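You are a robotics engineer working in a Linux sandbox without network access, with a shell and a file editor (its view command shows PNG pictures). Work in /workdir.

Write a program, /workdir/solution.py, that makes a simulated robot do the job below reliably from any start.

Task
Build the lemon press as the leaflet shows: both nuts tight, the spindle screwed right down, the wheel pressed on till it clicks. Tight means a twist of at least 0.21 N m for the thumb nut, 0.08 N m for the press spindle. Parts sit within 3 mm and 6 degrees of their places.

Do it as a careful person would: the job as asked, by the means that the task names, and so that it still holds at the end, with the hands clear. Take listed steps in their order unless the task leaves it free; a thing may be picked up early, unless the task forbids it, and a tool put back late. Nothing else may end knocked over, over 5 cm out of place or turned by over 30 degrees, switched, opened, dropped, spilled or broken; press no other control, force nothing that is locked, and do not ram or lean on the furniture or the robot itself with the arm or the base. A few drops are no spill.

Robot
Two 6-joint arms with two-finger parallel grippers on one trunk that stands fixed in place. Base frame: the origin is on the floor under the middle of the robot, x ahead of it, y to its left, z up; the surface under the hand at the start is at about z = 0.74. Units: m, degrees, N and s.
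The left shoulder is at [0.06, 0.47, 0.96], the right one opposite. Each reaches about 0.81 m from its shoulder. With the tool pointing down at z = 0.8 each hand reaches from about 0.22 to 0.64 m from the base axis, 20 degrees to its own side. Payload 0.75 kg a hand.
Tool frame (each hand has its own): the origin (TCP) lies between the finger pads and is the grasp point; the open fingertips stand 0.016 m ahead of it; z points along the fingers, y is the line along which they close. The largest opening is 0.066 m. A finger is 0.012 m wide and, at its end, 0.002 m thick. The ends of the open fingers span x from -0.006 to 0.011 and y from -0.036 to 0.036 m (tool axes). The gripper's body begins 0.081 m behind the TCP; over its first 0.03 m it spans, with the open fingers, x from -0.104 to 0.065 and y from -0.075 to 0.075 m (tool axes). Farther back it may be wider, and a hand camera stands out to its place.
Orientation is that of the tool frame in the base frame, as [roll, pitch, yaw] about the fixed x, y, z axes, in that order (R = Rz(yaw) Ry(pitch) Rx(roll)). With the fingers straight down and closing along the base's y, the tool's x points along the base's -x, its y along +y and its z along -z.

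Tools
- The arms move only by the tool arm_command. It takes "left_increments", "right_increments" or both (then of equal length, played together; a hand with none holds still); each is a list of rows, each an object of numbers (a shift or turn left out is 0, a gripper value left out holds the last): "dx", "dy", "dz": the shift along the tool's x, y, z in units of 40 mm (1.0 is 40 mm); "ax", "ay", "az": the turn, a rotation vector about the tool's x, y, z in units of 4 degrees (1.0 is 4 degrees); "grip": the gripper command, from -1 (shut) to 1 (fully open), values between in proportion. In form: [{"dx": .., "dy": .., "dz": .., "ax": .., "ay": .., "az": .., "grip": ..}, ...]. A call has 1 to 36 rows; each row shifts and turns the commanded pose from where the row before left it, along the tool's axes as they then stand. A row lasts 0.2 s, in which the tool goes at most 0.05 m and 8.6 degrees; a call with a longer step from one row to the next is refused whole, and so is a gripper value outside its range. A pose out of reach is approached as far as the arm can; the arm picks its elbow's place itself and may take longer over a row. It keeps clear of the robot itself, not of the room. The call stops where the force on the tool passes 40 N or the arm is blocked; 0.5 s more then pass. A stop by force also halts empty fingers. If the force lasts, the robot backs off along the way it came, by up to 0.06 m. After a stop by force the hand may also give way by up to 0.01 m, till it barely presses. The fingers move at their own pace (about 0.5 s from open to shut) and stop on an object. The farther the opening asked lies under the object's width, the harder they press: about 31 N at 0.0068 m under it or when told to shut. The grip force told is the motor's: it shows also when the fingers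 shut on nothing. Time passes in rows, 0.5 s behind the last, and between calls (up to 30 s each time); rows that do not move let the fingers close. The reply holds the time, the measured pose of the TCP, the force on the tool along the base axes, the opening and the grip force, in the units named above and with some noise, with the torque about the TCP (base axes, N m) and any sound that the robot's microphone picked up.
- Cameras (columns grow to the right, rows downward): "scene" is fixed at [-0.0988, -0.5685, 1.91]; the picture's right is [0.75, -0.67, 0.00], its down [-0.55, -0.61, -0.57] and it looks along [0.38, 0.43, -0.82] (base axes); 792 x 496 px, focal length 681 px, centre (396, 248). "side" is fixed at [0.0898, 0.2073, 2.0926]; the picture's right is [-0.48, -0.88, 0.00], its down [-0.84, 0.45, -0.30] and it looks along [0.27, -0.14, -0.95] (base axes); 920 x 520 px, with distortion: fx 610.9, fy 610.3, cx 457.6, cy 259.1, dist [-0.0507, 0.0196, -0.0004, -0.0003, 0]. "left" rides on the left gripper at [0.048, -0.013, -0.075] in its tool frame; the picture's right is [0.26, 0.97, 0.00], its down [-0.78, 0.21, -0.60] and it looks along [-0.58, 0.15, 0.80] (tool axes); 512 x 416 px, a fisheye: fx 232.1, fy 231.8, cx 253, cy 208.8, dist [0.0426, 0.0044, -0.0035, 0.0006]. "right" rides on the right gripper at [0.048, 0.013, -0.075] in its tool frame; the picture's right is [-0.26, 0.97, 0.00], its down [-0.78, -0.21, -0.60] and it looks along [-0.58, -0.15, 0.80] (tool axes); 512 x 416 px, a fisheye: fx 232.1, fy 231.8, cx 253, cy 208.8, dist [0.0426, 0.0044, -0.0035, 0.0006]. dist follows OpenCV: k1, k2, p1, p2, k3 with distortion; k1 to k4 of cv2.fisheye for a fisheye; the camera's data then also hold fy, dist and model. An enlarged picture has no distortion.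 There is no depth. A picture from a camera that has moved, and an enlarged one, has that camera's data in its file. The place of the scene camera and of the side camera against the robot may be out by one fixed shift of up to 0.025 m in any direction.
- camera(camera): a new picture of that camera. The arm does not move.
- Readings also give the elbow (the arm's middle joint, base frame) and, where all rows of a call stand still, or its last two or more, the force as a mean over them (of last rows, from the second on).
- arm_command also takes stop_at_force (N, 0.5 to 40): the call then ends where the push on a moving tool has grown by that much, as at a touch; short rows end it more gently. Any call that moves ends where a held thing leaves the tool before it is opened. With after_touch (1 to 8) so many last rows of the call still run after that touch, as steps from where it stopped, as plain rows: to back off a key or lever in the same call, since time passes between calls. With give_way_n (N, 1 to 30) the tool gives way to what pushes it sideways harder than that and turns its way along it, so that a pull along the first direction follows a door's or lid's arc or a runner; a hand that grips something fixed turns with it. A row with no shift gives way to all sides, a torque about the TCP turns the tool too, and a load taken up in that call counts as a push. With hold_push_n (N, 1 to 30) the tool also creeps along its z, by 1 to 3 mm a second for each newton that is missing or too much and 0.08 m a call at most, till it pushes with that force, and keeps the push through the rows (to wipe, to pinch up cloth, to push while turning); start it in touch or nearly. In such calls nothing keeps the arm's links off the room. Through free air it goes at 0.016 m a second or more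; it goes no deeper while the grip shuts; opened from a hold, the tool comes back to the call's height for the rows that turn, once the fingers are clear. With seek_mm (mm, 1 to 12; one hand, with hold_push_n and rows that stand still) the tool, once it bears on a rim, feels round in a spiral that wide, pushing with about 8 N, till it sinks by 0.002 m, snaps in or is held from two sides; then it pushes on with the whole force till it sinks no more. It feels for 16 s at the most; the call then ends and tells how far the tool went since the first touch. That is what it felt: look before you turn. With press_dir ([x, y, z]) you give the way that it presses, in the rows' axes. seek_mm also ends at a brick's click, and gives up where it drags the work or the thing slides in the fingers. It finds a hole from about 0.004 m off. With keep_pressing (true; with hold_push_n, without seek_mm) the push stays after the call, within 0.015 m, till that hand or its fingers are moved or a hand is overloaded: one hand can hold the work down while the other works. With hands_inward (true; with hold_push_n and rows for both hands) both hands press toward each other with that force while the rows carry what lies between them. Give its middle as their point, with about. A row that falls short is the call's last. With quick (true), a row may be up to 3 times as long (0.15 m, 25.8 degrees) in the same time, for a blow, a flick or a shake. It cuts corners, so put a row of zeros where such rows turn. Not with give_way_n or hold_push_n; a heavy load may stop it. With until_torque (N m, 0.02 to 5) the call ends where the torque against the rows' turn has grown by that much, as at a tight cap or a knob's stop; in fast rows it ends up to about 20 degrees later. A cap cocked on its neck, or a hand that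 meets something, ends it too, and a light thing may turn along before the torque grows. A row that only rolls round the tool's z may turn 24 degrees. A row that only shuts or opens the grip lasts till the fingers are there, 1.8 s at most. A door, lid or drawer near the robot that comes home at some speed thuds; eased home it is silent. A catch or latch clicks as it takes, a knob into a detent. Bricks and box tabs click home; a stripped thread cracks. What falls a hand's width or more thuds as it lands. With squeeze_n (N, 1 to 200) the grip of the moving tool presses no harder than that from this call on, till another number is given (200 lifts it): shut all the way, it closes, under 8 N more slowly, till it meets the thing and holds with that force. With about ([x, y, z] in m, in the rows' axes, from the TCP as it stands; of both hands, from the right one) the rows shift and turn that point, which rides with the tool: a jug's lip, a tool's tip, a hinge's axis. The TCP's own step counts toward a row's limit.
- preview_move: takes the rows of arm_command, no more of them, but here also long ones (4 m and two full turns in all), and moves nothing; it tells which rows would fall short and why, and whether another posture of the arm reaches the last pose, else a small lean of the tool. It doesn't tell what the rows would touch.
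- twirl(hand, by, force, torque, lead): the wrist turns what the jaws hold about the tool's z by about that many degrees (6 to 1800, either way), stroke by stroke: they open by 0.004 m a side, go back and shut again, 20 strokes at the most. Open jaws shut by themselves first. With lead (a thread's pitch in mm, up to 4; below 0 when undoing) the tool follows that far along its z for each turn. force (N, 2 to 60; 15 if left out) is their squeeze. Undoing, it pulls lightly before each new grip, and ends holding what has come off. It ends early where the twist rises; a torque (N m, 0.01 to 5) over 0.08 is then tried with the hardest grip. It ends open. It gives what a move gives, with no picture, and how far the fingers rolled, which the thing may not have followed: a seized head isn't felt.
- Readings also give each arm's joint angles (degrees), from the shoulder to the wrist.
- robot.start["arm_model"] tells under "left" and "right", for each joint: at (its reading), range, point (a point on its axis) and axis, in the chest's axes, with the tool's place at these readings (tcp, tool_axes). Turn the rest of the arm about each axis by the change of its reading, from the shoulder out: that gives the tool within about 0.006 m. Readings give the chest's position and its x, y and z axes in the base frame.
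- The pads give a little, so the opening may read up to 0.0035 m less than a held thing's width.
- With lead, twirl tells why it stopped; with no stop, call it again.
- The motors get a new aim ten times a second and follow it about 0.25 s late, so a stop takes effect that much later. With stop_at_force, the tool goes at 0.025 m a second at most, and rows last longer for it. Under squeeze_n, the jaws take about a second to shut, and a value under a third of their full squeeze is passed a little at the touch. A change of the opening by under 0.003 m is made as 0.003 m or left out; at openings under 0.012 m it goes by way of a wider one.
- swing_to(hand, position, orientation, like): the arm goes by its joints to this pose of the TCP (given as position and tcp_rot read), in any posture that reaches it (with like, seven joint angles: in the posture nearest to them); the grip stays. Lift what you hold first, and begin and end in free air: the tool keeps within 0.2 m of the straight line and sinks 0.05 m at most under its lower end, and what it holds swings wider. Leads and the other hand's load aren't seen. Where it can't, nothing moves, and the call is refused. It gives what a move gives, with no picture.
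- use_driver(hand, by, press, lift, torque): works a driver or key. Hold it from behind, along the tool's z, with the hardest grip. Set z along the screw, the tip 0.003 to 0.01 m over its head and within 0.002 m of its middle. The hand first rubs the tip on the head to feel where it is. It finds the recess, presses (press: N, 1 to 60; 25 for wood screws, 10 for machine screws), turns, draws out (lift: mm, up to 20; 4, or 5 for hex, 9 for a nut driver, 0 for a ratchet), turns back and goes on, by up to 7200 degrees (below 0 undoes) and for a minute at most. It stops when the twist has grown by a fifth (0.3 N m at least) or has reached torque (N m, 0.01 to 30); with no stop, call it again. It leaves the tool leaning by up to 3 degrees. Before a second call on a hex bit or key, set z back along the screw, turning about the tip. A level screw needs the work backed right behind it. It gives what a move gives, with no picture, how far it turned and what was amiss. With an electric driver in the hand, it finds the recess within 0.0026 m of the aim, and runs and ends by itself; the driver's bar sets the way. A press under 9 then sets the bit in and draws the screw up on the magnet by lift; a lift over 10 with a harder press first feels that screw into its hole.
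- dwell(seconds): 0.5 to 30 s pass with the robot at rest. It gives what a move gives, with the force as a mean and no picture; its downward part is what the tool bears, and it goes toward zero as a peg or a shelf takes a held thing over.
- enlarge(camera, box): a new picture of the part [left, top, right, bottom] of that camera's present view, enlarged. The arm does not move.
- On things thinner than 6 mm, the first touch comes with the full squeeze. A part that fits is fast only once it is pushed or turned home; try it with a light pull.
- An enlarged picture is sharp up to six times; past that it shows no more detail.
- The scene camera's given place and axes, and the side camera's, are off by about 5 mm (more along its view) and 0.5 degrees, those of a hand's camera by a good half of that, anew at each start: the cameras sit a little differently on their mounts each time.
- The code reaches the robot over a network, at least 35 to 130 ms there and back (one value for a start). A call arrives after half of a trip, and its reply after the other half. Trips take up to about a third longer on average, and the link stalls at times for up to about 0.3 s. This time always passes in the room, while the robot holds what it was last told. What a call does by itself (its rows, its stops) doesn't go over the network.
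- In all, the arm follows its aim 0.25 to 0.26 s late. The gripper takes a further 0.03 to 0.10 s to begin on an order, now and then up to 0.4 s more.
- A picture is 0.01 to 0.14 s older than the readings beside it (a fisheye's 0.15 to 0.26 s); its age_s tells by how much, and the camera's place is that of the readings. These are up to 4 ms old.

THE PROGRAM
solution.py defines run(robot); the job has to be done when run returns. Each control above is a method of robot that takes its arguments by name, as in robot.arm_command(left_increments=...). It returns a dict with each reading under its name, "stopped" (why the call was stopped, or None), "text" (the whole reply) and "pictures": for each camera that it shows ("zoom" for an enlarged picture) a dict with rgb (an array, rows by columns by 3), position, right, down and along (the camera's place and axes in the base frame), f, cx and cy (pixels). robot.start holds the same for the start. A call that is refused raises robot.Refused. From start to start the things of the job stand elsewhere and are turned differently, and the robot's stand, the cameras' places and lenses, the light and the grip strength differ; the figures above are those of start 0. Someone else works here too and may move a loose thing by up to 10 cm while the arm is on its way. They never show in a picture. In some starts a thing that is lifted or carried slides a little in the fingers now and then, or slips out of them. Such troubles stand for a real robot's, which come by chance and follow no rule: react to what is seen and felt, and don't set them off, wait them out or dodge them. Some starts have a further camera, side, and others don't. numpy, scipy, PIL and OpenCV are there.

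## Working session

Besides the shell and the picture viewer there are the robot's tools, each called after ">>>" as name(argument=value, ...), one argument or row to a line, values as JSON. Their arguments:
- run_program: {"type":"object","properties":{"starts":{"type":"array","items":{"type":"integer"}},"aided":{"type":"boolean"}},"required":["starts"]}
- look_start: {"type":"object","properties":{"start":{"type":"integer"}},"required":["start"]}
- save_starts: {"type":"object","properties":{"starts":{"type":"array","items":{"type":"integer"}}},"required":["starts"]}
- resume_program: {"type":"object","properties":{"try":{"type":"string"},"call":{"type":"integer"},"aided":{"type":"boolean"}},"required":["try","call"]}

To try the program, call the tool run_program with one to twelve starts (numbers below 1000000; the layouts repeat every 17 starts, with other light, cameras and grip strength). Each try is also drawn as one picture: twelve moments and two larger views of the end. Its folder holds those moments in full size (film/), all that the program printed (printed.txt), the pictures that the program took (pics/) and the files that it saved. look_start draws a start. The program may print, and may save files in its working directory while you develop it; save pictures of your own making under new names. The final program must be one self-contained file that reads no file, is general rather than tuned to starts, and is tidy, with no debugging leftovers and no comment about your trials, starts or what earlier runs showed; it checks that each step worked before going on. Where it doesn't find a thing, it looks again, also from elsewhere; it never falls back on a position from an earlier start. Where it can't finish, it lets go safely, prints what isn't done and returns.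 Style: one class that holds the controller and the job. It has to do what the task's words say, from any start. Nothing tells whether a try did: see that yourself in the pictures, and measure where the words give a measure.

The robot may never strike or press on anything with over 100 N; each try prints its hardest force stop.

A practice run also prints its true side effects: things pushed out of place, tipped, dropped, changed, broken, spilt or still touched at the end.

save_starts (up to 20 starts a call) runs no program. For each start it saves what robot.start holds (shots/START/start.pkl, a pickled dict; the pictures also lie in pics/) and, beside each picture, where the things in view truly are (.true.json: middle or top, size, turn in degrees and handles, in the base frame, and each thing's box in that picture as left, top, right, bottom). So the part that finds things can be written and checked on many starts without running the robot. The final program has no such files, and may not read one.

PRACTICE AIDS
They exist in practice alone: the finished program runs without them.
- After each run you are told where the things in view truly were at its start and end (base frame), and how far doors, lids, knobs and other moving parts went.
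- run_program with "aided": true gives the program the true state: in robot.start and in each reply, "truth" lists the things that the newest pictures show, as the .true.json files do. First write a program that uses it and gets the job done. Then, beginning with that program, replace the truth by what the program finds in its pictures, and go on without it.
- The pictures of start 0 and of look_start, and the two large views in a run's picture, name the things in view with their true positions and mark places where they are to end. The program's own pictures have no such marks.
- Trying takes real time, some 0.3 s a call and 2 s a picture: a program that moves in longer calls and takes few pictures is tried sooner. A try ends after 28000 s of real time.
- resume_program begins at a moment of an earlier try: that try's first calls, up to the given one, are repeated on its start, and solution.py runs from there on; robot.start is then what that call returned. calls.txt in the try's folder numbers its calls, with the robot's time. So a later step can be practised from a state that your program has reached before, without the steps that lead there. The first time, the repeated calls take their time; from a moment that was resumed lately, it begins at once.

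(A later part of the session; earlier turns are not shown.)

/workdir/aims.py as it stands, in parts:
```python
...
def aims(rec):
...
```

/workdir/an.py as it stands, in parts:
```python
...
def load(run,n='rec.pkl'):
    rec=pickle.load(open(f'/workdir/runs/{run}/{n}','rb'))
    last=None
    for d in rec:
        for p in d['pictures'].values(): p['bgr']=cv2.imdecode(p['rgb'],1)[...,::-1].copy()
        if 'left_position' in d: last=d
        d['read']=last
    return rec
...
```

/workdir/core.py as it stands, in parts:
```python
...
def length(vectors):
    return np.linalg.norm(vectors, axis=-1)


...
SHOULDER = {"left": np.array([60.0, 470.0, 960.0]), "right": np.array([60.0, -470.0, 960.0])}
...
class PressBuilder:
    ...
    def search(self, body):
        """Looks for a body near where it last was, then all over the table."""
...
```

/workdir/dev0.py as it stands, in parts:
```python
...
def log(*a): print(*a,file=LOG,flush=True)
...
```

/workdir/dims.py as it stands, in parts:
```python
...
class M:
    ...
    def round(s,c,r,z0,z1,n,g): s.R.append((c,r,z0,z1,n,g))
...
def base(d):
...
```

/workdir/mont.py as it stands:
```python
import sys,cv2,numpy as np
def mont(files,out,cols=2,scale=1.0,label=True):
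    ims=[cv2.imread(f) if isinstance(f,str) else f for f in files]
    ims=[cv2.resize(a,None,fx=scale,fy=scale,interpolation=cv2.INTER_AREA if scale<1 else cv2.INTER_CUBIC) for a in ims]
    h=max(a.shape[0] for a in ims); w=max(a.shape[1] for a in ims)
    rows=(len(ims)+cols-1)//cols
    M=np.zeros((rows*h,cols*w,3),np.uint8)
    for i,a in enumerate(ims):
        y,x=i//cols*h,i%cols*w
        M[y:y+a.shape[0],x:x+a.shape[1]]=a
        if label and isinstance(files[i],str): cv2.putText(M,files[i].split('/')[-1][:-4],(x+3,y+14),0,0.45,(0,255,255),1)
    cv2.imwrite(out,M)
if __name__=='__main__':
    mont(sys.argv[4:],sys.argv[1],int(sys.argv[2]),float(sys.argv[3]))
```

```bash
cd /workdir; for s in 17 18 19 20 22 23 26 27 28 31; do echo "-- $s"; sed -n '/===== fit_ram/,/===== fit_tubes/p' runs/019_start$s/log.txt | grep -v "plan ram -> None" | sed -n '/put_in/,$p' | grep -A1 "lower\|settle" | grep "lower\|settle\|confirm ram" | cut -c1-110 | head -9; sed -n '/===== fit_ram/,/===== fit_tubes/p' runs/019_start$s/log.txt | grep "plan ram -> <" | tail -1; done; cat show.py | head -40
```

```text
-- 17
  [462] settle L -> None miss [-0.7 -0.2  0.1] n1 
 [464] lower L -> 0.48 miss [-0.1 -1.8  0.5] n2 
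 [465] confirm ram -> True [-3.1 -0.5  2.4  0.1  4.7 -0. ] [0.58, [0.93, 0.76, 0.18], 0.83, [0.93, 0.76, 0.18]
 [467] lower L -> 39.69 miss [ 0.5 -3.  39.7] n2 
  [476] settle L -> None miss [ 0.3 -0.1 -0.7] n3 
 [478] lower L -> -0.81 miss [-0.7 -0.8 -0.8] n2 
 [479] confirm ram -> True [-0.1  0.  -0.   0.1 -0.  -0. ] [0.91, [0.38, 0.83, 0.04]] 
 [483] lower L -> 2.25 miss [ 0.5 -0.9  2.2] n4 
[469] plan ram -> <left cost 0.77 tilt 4/27 carry>  
-- 18
  [464] settle L -> None miss [-1.  -0.1 -1.4] n4 
 [465] lower L -> -1.81 miss [ 0.5  0.4 -1.8] n1 
 [466] confirm ram -> True [ 0. -0. -0. -0.  0.  0.] [0.82, [0.94, 0.82, 0.31]] 
 [470] lower L -> 1.89 miss [ 1.2 -0.4  1.9] n4 
[456] plan ram -> <left cost 0.11 tilt 1/1 carry>  
-- 19
  [428] settle L -> None miss [-0.6  0.4 -2.5] n4 
 [430] lower L -> 0.14 miss [ 0.7 -0.4  0.1] n2 
 [431] confirm ram -> True [-1.9 -2.   0.6 -4.9  5.2  0. ] [0.54, 0.88, [0.96, 0.78, 0.22]] 
 [433] lower L -> 38.46 miss [ 3.4 -0.8 38.5] n2 
  [443] settle L -> None miss [-0.2 -0.1 -2.8] n4 
 [444] lower L -> 0.45 miss [-0.8 -0.3  0.4] n1 
 [445] confirm ram -> True [-0.1 -0.1  0.   0.  -0.   0. ] [0.89, [0.7, 0.74, 0.09]] 
 [449] lower L -> 2.21 miss [ 1.1 -1.   2.2] n4 
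[435] plan ram -> <left cost 1.02 tilt 7/30 carry>  
-- 20
  [431] settle L -> None miss [ 1.2 -0.1 -2.2] n4 
 [432] lower L -> 1.15 miss [-0.  -0.4  1.1] n1 
 [433] confirm ram -> True [ 0.7  0.7 -0.4  1.1 -0.8 -0. ] [0.85, [0.94, 0.84, 0.26]] 
 [437] lower L -> 2.13 miss [ 0.3 -1.4  2.1] n4 
[423] plan ram -> <left cost 0.11 tilt 0/0 carry>  
-- 22
  [462] settle L -> None miss [ 0.3 -0.7 -1.7] n3 
 [464] lower L -> 4.67 miss [ 1.1 -0.8  4.7] n2 
  [470] settle L -> None miss [ 0.3  0.6 -3.3] n4 
 [471] lower L -> -3.03 miss [ 0.1  0.3 -3. ] n1 
 [472] confirm ram -> True [ 0.6  0.1 -0.3  0.4 -0.7 -0. ] [0.8, [0.95, 0.79, 0.05]] 
 [476] lower L -> 2.36 miss [ 0.4 -0.2  2.4] n4 
[455] plan ram -> <left cost 0.10 tilt 1/0 carry>  
-- 23
  [482] settle L -> None miss [ 0.3  1.  -4.2] n4 
 [483] lower L -> -0.80 miss [ 0.5  0.7 -0.8] n1 
 [484] confirm ram -> True [-0.1 -0.   0.  -0.   0.3  0. ] [0.8, [0.68, 0.82, 0.21]] 
 [488] lower L -> 2.30 miss [ 1.8 -1.5  2.3] n4 
[474] plan ram -> <left cost 0.27 tilt 14/14 carry>  
-- 26
  [427] settle L -> None miss [ 0.3 -0.4  0.2] n1 
 [428] lower L -> -0.89 miss [-0.4  0.  -0.9] n1 
 [429] confirm ram -> True [-0.   0.1 -0.3  0.1  0.2 -0. ] [0.8, [0.85, 0.81, 0.12]] 
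 [432] lower L -> 1.75 miss [0.1 0.1 1.7] n3 
[422] plan ram -> <left cost 0.11 tilt 0/0 carry>  
-- 27
  [464] settle L -> None miss [-0.1  0.5  0.4] n1 
 [466] lower L -> 0.79 miss [-0.1 -0.4  0.8] n2 
 [467] confirm ram -> True [-1.7  0.9  0.2  2.3  4.3  0. ] [0.9, [0.56, 0.76, 0.07]] 
 [471] lower L -> 21.68 miss [ 4.  -1.3 21.7] n4 
[459] plan ram -> <left cost 0.91 tilt 29/30 carry>  
-- 28
  [424] settle L -> None miss [-1.1  1.  -1.1] n1 
 [425] lower L -> -0.19 miss [-0.4  0.1 -0.2] n1 
 [426] confirm ram -> True [-0.6  0.3  0.2  0.8  0.9  0. ] [0.81, [0.95, 0.79, 0.18]] 
 [430] lower L -> 2.86 miss [ 0.4 -1.   2.9] n4 
[419] plan ram -> <left cost 0.10 tilt 1/0 carry>  
-- 31
  [451] settle L -> None miss [-0.9  1.2 -3. ] n4 
 [452] lower L -> -0.19 miss [ 0.1  0.8 -0.2] n1 
 [453] confirm ram -> True [-0.1 -0.   0.1  0.   0.2  0. ] [0.79, [0.7, 0.78, 0.22]] 
 [457] lower L -> 1.84 miss [ 1.1 -0.9  1.8] n4 
[443] plan ram -> <left cost 0.28 tilt 14/15 carry>  
# show.py run call... [-c x0,y0,x1,y1] [-o] : montage of looks with believed edges overlay
import sys,pickle,numpy as np,cv2
from mont import mont
run=sys.argv[1]; rec=pickle.load(open(f'runs/{run}/rec.pkl','rb')); A=sys.argv[2:]; crop=None; over=False; cols=4; sc=1
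if '-c' in A: i=A.index('-c'); crop=list(map(int,A[i+1].split(','))); del A[i:i+2]
if '-s' in A: i=A.index('-s'); sc=float(A[i+1]); del A[i:i+2]
if '-n' in A: i=A.index('-n'); cols=int(A[i+1]); del A[i:i+2]
if '-o' in A: A.remove('-o'); over=True
if over:
    from core import *
    b=PressBuilder(Record(start=dict(rec[0])))
ims=[]
for a in A:
    lo,hi=(map(int,a.split('-')) if '-' in a else (int(a),int(a)))
    for k in range(lo,min(hi+1,len(rec))):
        for c,p in rec[k]['pictures'].items():
            rgb=cv2.imdecode(p['rgb'],1); im=cv2.resize(rgb[...,::-1],None,fx=sc,fy=sc,interpolation=cv2.INTER_CUBIC); im=np.clip(255*(im/255.)**.75,0,255).astype(np.uint8)
            if over and 'belief' in rec[k]:
                B=rec[k]['belief']; cam=[T for kd,T in B if kd=='camera'][c=='right']
                for (kd,T),body in zip(B,b.bodies):
                    if body.shape is None or kd=='palm': continue
                    Q=place_points(invert(cam)@T,body.shape.points); Q=Q[unit(Q)[:,2]>.1]
                    for u in (b.project(p,Q)+.5)*sc-.5: cv2.circle(im,(int(u[0]*16),int(u[1]*16)),10,(255,0,255),-1,cv2.LINE_AA,4)
            if crop: im=im[int(crop[1]*sc):int(crop[3]*sc),int(crop[0]*sc):int(crop[2]*sc)].copy()
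            cv2.putText(im,f'{k}{c[0]}',(3,16),0,.55,(0,255,255),2); ims.append(im)
mont(ims,'v/a.png',cols,1)
```

```bash
cd /workdir; for s in 17 18 19 20 22 23 26 28 31; do echo "-- $s"; sed -n '/===== fit_spindle/,/===== fit_wheel/p' runs/019_start$s/log.txt | sed -n '/start_thread/,/screw_home/p' | grep "lower\|settle\|confirm spindle\|TROUBLE\|plan" | cut -c1-100 | head -24; done
```

```text
-- 17
 [822] confirm spindle -> True [ 0.   0.  -0.2 -0.  -0.4 -0. ] [0.83, [0.67, 0.83, 0.19]] 
  [824] confirm spindle -> True [ 0.1 -0.  -0.2  0.  -0.3 -0. ] [0.88, [0.66, 0.83, 0.27]] 
  [828] settle L -> None miss [0.1 0.8 3.1] n4 
 [829] lower L -> -1.66 miss [-0.1 -1.7 -1.7] n1 
 [830] confirm spindle -> True [ 0.1  0.  -0.2  0.2 -0.3 -0. ] [0.86, [0.64, 0.8, 0.25]] 
 [832] lower L -> 2.30 miss [-0.5 -1.   2.3] n2 
 [834] confirm spindle -> True [-0.5 -0.2  0.5 -0.6 -0.9 -0. ] [0.86, [0.62, 0.83, 0.0]] 
-- 18
 [842] confirm spindle -> True [ 0.3  0.1  0.1  0.3 -0.4 -0. ] [0.86, [0.6, 0.83, 0.29]] 
  [844] confirm spindle -> True [ 0.1 -0.  -0.   0.  -0.2 -0. ] [0.92, [0.61, 0.83, 0.24]] 
  [848] settle L -> None miss [-0.2 -0.7 -2.8] n4 
 [849] lower L -> 0.55 miss [-0.2 -0.9  0.6] n1 
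 [850] confirm spindle -> True [ 0.1  0.1 -0.   0.3  0.  -0. ] [0.9, [0.58, 0.81, 0.23]] 
 [851] lower L -> 1.93 miss [ 0.4 -0.6  1.9] n1 
 [853] confirm spindle -> True [-2.8 -2.8 -1.7 -3.5  1.5 -0. ] [0.73, [0.74, 0.86, 0.0], 0.86, 0.85,
-- 19
 [786] confirm spindle -> True [ 0.2 -0.  -0.  -0.1 -0.4  0. ] [0.9, [0.71, 0.8, 0.25]] 
  [788] confirm spindle -> True [-0.  -0.  -0.2 -0.2 -0.2 -0. ] [0.9, [0.64, 0.81, 0.3]] 
  [789] settle L -> None miss [-0.1  0.1 -0.1] n1 
 [790] lower L -> 1.49 miss [-0.2 -2.5  1.5] n1 
 [791] confirm spindle -> True [-0.2  0.  -0.2  0.3  1.4 -0. ] [0.86, [0.64, 0.8, 0.26]] 
 [793] lower L -> 7.06 miss [-0.  -1.5  7.1] n2 
 TROUBLE start_thread the spindle sticks before its thread
 [795] confirm spindle -> True [-0.1  0.   0.1  0.   0.1 -0. ] [0.91, [0.63, 0.8, 0.31]] 
[795] plan spindle -> <left cost 0.21 tilt 1/1 twirl>  
[797] confirm spindle -> True [-0.1  0.   0.1 -0.   0.3  0. ] [0.83, [0.89, 0.81, 0.47]] 
 [799] confirm spindle -> True [ 0.1 -0.  -0.   0.1 -0.2 -0. ] [0.82, [0.61, 0.79, 0.27]] 
  [801] confirm spindle -> True [-0.1 -0.   0.  -0.1  0.1 -0. ] [0.84, [0.6, 0.81, 0.24]] 
  [802] settle L -> None miss [ 0.5 -0.8  0.5] n1 
 [803] lower L -> 1.21 miss [ 0.4 -0.4  1.2] n1 
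 [804] confirm spindle -> True [ 0.   0.  -0.   0.1 -0.1 -0. ] [0.92, [0.59, 0.81, 0.24]] 
 [805] lower L -> 1.83 miss [-0.  -1.1  1.8] n1 
 [807] confirm spindle -> True [-0.7  0.7  0.2  0.8 -2.1 -0. ] [0.74, [0.76, 0.86, 0.0], 0.88, [0.75
-- 20
 [766] confirm spindle -> True [ 0.  -0.  -0.1  0.1 -0.3 -0. ] [0.89, [0.55, 0.79, 0.33]] 
  [768] confirm spindle -> True [ 0.1  0.1  0.   0.1 -0.2  0. ] [0.87, [0.53, 0.8, 0.29]] 
  [772] settle L -> None miss [-1.  -0.1 -4.1] n4 
 [774] lower L -> 0.51 miss [ 0.1 -0.3  0.5] n2 
 [775] confirm spindle -> True [ 0.1  0.1 -0.   0.2 -0.1  0. ] [0.91, [0.51, 0.78, 0.27]] 
 [776] lower L -> 1.34 miss [-0.7  0.4  1.3] n1 
 [778] confirm spindle -> True [-0.1 -0.1 -0.4  0.2 -1.  -0. ] [0.85, [0.75, 0.88, 0.0]] 
-- 22
 [832] confirm spindle -> True [ 0.2  0.1 -0.1  0.4 -0.6  0. ] [0.89, [0.58, 0.81, 0.34]] 
  [834] confirm spindle -> True [-0.1  0.  -0.2  0.2 -0.1 -0. ] [0.84, [0.57, 0.82, 0.31]] 
  [838] settle L -> None miss [0.3 0.  1.1] n4 
 [839] lower L -> 0.47 miss [-0.3 -0.9  0.5] n1 
 [840] confirm spindle -> True [ 0.1  0.1 -0.   0.3 -0.2  0. ] [0.81, [0.57, 0.8, 0.27]] 
 [841] lower L -> 1.66 miss [-0.2 -1.   1.7] n1 
 [843] confirm spindle -> True [-2.7 -0.7 -1.2 -2.2  2.5 -0. ] [0.73, [0.78, 0.84, 0.0], 0.86, [0.87
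-- 23
 [881] confirm spindle -> True [ 0.4  0.4 -0.1  0.9 -0.8  0. ] [0.89, [0.63, 0.82, 0.13]] 
  [883] confirm spindle -> True [ 0.   0.2 -0.3  0.6 -0.3  0. ] [0.94, [0.64, 0.81, 0.17]] 
  [887] settle L -> None miss [-1.2  2.2 -9.1] n4 
 [888] lower L -> -2.31 miss [ 0.   1.9 -2.3] n1 
 [889] confirm spindle -> True [-0.3 -0.1  0.2 -0.1 -0.2  0. ] [0.79, [0.86, 0.8, 0.17]] 
 [890] lower L -> 1.83 miss [0.3 1.7 1.8] n1 
 [892] confirm spindle -> True [ 0.9 -0.5 -1.7 -2.2 -2.8 -0. ] [0.68, [0.64, 0.83, 0.0], 0.84, [0.64
-- 26
 [782] confirm spindle -> True [ 0.4 -0.1  0.  -0.2 -0.7  0. ] [0.84, [0.57, 0.84, 0.28]] 
  [784] confirm spindle -> True [ 0.1  0.   0.1  0.2 -0.2  0. ] [0.92, [0.53, 0.82, 0.27]] 
  [788] settle L -> None miss [-0.5 -0.4  0.1] n4 
 [789] lower L -> -0.04 miss [-0.3 -1.1 -0. ] n1 
 [790] confirm spindle -> True [ 0.2  0.1  0.   0.2 -0.3  0. ] [0.85, [0.51, 0.8, 0.24]] 
 [792] lower L -> 2.41 miss [ 0.1 -1.3  2.4] n2 
 [794] confirm spindle -> True [-3.4 -0.7 -1.9 -1.4  1.6 -0. ] [0.67, [0.75, 0.85, 0.0], 0.78, 0.88,
-- 28
 [780] confirm spindle -> True [-0.1 -0.  -0.3 -0.3 -0.2  0. ] [0.87, [0.64, 0.78, 0.23]] 
  [782] confirm spindle -> True [-0.1  0.1 -0.2  0.1  0.  -0. ] [0.85, [0.59, 0.8, 0.29]] 
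  [786] settle L -> None miss [-0.6 -0.2 -0.7] n4 
 [788] lower L -> 2.41 miss [ 0.5 -0.8  2.4] n2 
 [789] confirm spindle -> True [-0.1  0.1  0.4  0.6  1.9  0. ] [0.87, [0.64, 0.81, 0.27]] 
 [791] lower L -> 17.18 miss [-0.1 -4.6 17.2] n2 
 TROUBLE start_thread the spindle sticks before its thread
 [793] confirm spindle -> True [-2.1  0.1 -0.   1.5  9.9  0. ] [0.56, [0.65, 0.78, 0.27], 0.87, [0.5
[793] plan spindle -> <left cost 0.26 tilt 2/10 twirl>  
[795] confirm spindle -> True [-0.  -0.  -0.   0.2  0.2 -0. ] [0.84, [0.99, 0.8, 0.37]] 
 [797] confirm spindle -> True [ 0.  -0.1 -0.1 -0.4 -0.1  0. ] [0.88, [0.65, 0.81, 0.1]] 
  [799] confirm spindle -> True [-0.1 -0.  -0.2 -0.1  0.2 -0. ] [0.9, [0.69, 0.81, 0.01]] 
  [801] settle L -> None miss [-0.2  0.2 -1. ] n2 
 [803] lower L -> 2.54 miss [-0.6 -1.3  2.5] n2 
 [804] confirm spindle -> True [-0.1  0.1 -0.2  0.4  0.9 -0. ] [0.82, [0.81, 0.76, 0.0]] 
 [806] lower L -> 14.31 miss [ 0.4 -8.6 14.3] n2 
 TROUBLE start_thread the spindle sticks before its thread
 [808] confirm spindle -> True [-3.3  0.7 -0.8  3.8 15.3 -0.3] [0.52, 0.96, [1.0, 0.61, 0.0]] 
[808] plan spindle -> <left cost 0.72 tilt 13/27 twirl>  
[810] confirm spindle -> False [0. 0. 0. 0. 0. 0.] [0.97, [1.0, 0.19, 0.0], 0.96, [1.0, 0.19, 0.0], 
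 [811] confirm spindle -> False [0. 0. 0. 0. 0. 0.] [0.97, [1.0, 0.19, 0.0], 0.96, [1.0, 0.19, 0.0],
  [813] lower L -> -2.93 miss [-0.6  0.3 -2.9] n1 
  [814] lower L -> 1.18 miss [-0.2  0.4  1.2] n1 
  [815] lower L -> -1.57 miss [-0.9 -0.  -1.6] n1 
-- 31
 [841] confirm spindle -> True [ 0.2  0.  -0.1  0.2 -0.4 -0. ] [0.84, [0.58, 0.77, 0.27]] 
  [843] confirm spindle -> True [ 0.1 -0.  -0.   0.1 -0.2 -0. ] [0.81, [0.53, 0.83, 0.27]] 
  [844] settle L -> None miss [ 0.2  0.3 -0.8] n1 
 [845] lower L -> 1.86 miss [-0.7 -0.7  1.9] n1 
 [846] confirm spindle -> True [-0.2 -0.1 -0.2 -0.3  1.   0. ] [0.86, [0.59, 0.78, 0.25]] 
 [848] lower L -> 15.84 miss [-1.6 -3.9 15.8] n2 
 TROUBLE start_thread the spindle sticks before its thread
 [850] confirm spindle -> True [-1.6 -1.  -0.1 -3.4  8.   0. ] [0.62, [0.6, 0.74, 0.29], 0.76, [0.55
[850] plan spindle -> <left cost 0.24 tilt 1/7 twirl>  
[852] confirm spindle -> True [-0.3 -0.2 -0.2 -0.5  0.6  0. ] [0.87, [0.95, 0.84, 0.43]] 
 [854] confirm spindle -> True [ 0.2  0.1  0.2  0.4 -0.  -0. ] [0.85, [0.64, 0.76, 0.17]] 
  [856] confirm spindle -> True [ 0.2  0.   0.2  0.1 -0.2 -0. ] [0.79, [0.64, 0.76, 0.07]] 
  [860] settle L -> None miss [ 0.1 -0.5 -2.8] n4 
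 [861] lower L -> 1.92 miss [0.6 0.4 1.9] n1 
 [862] confirm spindle -> True [ 0.   0.   0.1  0.1  0.1 -0. ] [0.8, [0.63, 0.75, 0.01]] 
 [864] lower L -> 0.85 miss [-0.3 -0.5  0.8] n2 
 [866] confirm spindle -> True [-1.7 -0.1  3.6  0.8  1.9 -0. ] [0.45, 0.58, [0.78, 0.84, 0.0], 0.74,
```

```bash
cd /workdir; cat aims.py; export OMP_NUM_THREADS=1; python3 aims.py 019_start23 left 880-890; python3 aims.py 019_start17 left 822-832;  python3 aims.py 019_start19 left 786-793
```

```text
# reconstruct commanded joints from rows
from off import *
import sys
np.set_printoptions(precision=2,suppress=True,linewidth=200)
def aims(rec):
    out=[]; cmd={}
    def meas(d,s):
        T=shift(*np.multiply(d[s+'_position'],1000)); T[:3,:3]=Rotation.from_euler('xyz',d[s+'_tcp_rot'],degrees=True).as_matrix(); return T
    for d in rec:
        a=d['args']; o={}
        for s in BOTH:
            if s+'_position' not in d: continue
            if s not in cmd: cmd[s]=meas(d,s)
            if d['call']=='swing_to' and a['hand']==s:
                T=shift(*np.multiply(a['position'],1000)); T[:3,:3]=Rotation.from_euler('xyz',a['orientation'],degrees=True).as_matrix(); cmd[s]=T
            rows=a.get(s+'_increments',[])
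            for r in rows: cmd[s]=cmd[s]@pose_of([r.get(k,0)*f for k,f in zip(('dx','dy','dz','ax','ay','az'),(40,40,40,4,4,4))])
            o[s]=(solve_joints(s,cmd[s]),solve_joints(s,meas(d,s)),len(rows),np.array(d[s+'_force']),np.array(d[s+'_ft_torque']),d[s+'_grip_width']*1e3,meas(d,s))
        out.append(o)
    return out
if __name__=='__main__':
    rec=pickle.load(open(f'runs/{sys.argv[1]}/rec.pkl','rb')); A=aims(rec); s=sys.argv[2]
    for a in sys.argv[3:]:
        lo,hi=map(int,a.split('-')); pc=pm=None
        for k in range(lo,hi+1):
            if s in A[k]:
                c,m,n,f,t,w,T=A[k][s]
                if pc is not None: print(k,f"t{rec[k]['time_s']:.1f} n{n} daim",c-pc,'dq',m-pm,'lead',c-m,'F',f)
                pc,pm=c,m
        print()
882 t1293.8 n5 daim [ 0.44  1.77  0.06  0.   -0.12 -0.19] dq [ 0.17  1.35  1.09 -0.01 -0.88 -0.09] lead [ 0.19 -1.35  0.58 -0.02 -0.4  -0.04] F [-5.   8.6  0.2]
884 t1295.3 n3 daim [ 0.    0.   -0.    0.    0.98  0.  ] dq [ 0.09 -0.54  1.79  0.04 -0.05  0.14] lead [ 0.1  -0.81 -1.21 -0.07  0.63 -0.18] F [-3.3  5.9  0.6]
885 t1296.5 n3 daim [ 0.   -0.   -0.56 -0.17 -0.   -0.19] dq [ 0.08  0.22 -1.48 -0.06  0.84 -0.25] lead [ 0.02 -1.03 -0.29 -0.19 -0.21 -0.12] F [-0.7  2.  -0.9]
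886 t1297.7 n3 daim [-0.   0.  -0.  -0.3 -0.6  0. ] dq [-0.    0.83 -1.21 -0.39  0.06 -0.  ] lead [ 0.03 -1.86  0.92 -0.1  -0.86 -0.11] F [ 1.3 -2.   0.1]
887 t1298.8 n3 daim [-0.    0.   -0.53 -0.    1.51 -0.  ] dq [ 0.02 -0.76  2.77 -0.14 -1.08 -0.06] lead [ 0.01 -1.1  -2.39  0.04  1.73 -0.05] F [ 1.3 -0.3 -0.5]
888 t1299.8 n2 daim [-0.5  -2.65  4.65  0.71 -4.3   0.44] dq [-0.26 -1.54  3.59  0.52 -2.8   0.12] lead [-0.23 -2.21 -1.33  0.23  0.23  0.27] F [  6.8 -10.5  -0.1]
890 t1301.6 n5 daim [ 0.53 -0.58  4.13 -0.   -3.42  0.15] dq [ 0.04 -0.41  2.93 -0.05 -2.58  0.44] lead [ 0.26 -2.37 -0.13  0.28 -0.62 -0.02] F [ 5.  -7.1  4.9]

825 t1210.2 n3 daim [-0.   -0.    0.97 -0.2  -0.51  0.  ] dq [-0.01  0.01  1.78 -0.37 -1.2   0.05] lead [ 0.   -2.9   0.18 -0.22 -0.17  0.13] F [ 2.7 -5.4  0.3]
826 t1211.3 n3 daim [ 0.   -0.46  0.    0.45 -0.   -0.28] dq [-0.01 -0.01 -0.05  0.08  0.13 -0.01] lead [ 0.01 -3.35  0.23  0.15 -0.3  -0.14] F [ 1.9 -0.8  0.1]
827 t1212.5 n3 daim [ 0.   -0.47 -0.    0.13  0.    0.  ] dq [ 0.05 -0.7   0.41  0.18 -0.08  0.04] lead [-0.04 -3.11 -0.18  0.1  -0.22 -0.18] F [ 0.5  0.1 -0.8]
828 t1213.7 n3 daim [ 0.   -0.    0.   -0.34 -0.35 -0.14] dq [-0.04 -0.25 -0.03 -0.11 -0.22 -0.44] lead [-0.   -2.86 -0.15 -0.12 -0.35  0.12] F [ 0.9 -1.6  0.2]
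829 t1215.5 n5 daim [ 0.27  3.5   0.87 -0.23 -1.14  0.5 ] dq [ 0.26  1.    1.03 -0.28 -1.84  0.46] lead [ 0.01 -0.36 -0.3  -0.08  0.35  0.16] F [ 2.3 -0.6  1. ]
831 t1217.4 n5 daim [-0.06  0.75  1.49 -0.07 -1.89  0.07] dq [ 0.01  0.28  1.56 -0.06 -1.62  0.2 ] lead [-0.07  0.11 -0.38 -0.09  0.08  0.03] F [-5.3  6.3  3.9]
832 t1218.1 n1 daim [-0.1   0.4  -0.26 -0.04  0.33 -0.11] dq [-0.01  0.01 -0.01 -0.   -0.01 -0.11] lead [-0.16  0.5  -0.63 -0.13  0.42  0.03] F [-0.2 -1.4  7.2]

789 t1149.1 n3 daim [-0.    0.39  0.    0.47 -0.33  0.  ] dq [ 0.06  0.37  0.08  0.15 -0.32 -0.03] lead [ 0.19 -0.35 -0.03  0.15 -0.44  0.19] F [0.7 0.  0.9]
790 t1150.3 n3 daim [ 0.12  0.29  1.52 -0.69 -1.79  0.24] dq [ 0.26  0.4   0.94 -0.21 -1.88  0.27] lead [ 0.05 -0.47  0.55 -0.34 -0.35  0.15] F [ 2.3 -5.8 11.4]
792 t1152.5 n7 daim [-0.64 -2.22  3.21  1.16 -4.17 -0.94] dq [-0.31 -1.47  3.3   0.92 -3.95 -0.72] lead [-0.28 -1.22  0.46 -0.1  -0.57 -0.07] F [ 1.2 -4.2  0.2]
793 t1153.3 n1 daim [-0.08  0.54  0.25 -0.11 -0.2   0.03] dq [-0.19  0.05  0.95  0.06 -1.08 -0.06] lead [-0.17 -0.73 -0.24 -0.27  0.31  0.02] F [ 0.5 -3.5  1. ]
```

```bash
cd /workdir; export OMP_NUM_THREADS=1; cat > t42.py <<'E'
from aims import *
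import re
for s in (17,18,19,20,22,23,26,28,31):
    rec=pickle.load(open(f'runs/019_start{s}/rec.pkl','rb')); A=aims(rec)
    L=open(f'runs/019_start{s}/log.txt').read()
    part=L.split('===== fit_spindle')[1].split('start_thread')[1]
    k=int(re.search(r'\[(\d+)\] settle',part).group(1))
    B=[r for r in rec[:k] if 'belief' in r][-1]['belief']; base=[T for kd,T in B if kd=='base'][0]
    print(s,k,A[k]['left'][1],'aim',A[k]['left'][0],np.delete(rec[k]['left_joint angles'],2),'base',base[:2,3].round(),round(length(base[:2,3]-SHOULDER['left'][:2])),round(length(base[:2,3]-SHOULDER['right'][:2])))
E
python3 t42.py
```

```text
17 828 [ 55.6   41.48  51.    -2.36  87.36 139.78] aim [ 55.6   38.63  50.85  -2.48  87.01 139.91] [ 55.6  41.4  51.2  -2.3  87.2 139.8] base [369.  29.] 539 586
18 848 [ 60.37  40.68  53.78  -4.5   88.26 142.43] aim [ 60.45  39.93  53.42  -4.85  88.09 142.4 ] [ 60.4  40.6  53.9  -4.5  88.1 142.3] base [338.  19.] 530 562
19 789 [ 57.98  32.76  67.09  -3.25  82.17 140.74] aim [ 58.17  32.41  67.06  -3.11  81.73 140.93] [ 58.   32.8  67.2  -3.3  82.  140.7] base [334.  56.] 497 593
20 772 [ 59.53  39.27  56.17  -1.44  85.6  142.64] aim [ 59.56  36.21  55.89  -1.45  85.4  142.53] [ 59.5  39.2  56.3  -1.4  85.5 142.6] base [328.  10.] 532 549
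22 838 [ 56.88  36.33  59.92   2.6   86.13 143.77] aim [ 56.9   33.44  59.87   2.48  85.86 143.86] [ 56.9  36.3  60.1   2.6  86.  143.7] base [339.  33.] 519 575
23 887 [ 59.66  56.25  24.97  -0.62 103.37 139.82] aim [ 59.66  55.15  22.58  -0.57 105.1  139.77] [ 59.7  56.2  25.3  -0.6 103.2 139.8] base [347. -16.] 565 537
26 788 [ 58.02  35.19  62.16   1.21  83.37 144.67] aim [ 58.12  32.29  61.91   1.22  83.31 144.7 ] [ 58.   35.2  62.3   1.3  83.2 144.6] base [333.  34.] 515 573
28 786 [ 50.83  32.96  66.68  -4.55  83.89 140.39] aim [ 50.82  29.96  66.16  -4.56  83.9  140.4 ] [ 50.8  32.9  66.8  -4.5  83.8 140.4] base [382.  84.] 503 641
31 844 [ 56.65  35.16  61.93   2.99  84.34 140.09] aim [ 56.73  34.74  61.86   2.95  84.12 140.14] [ 56.7  35.1  62.1   3.   84.1 140. ] base [332.  37.] 511 575
```

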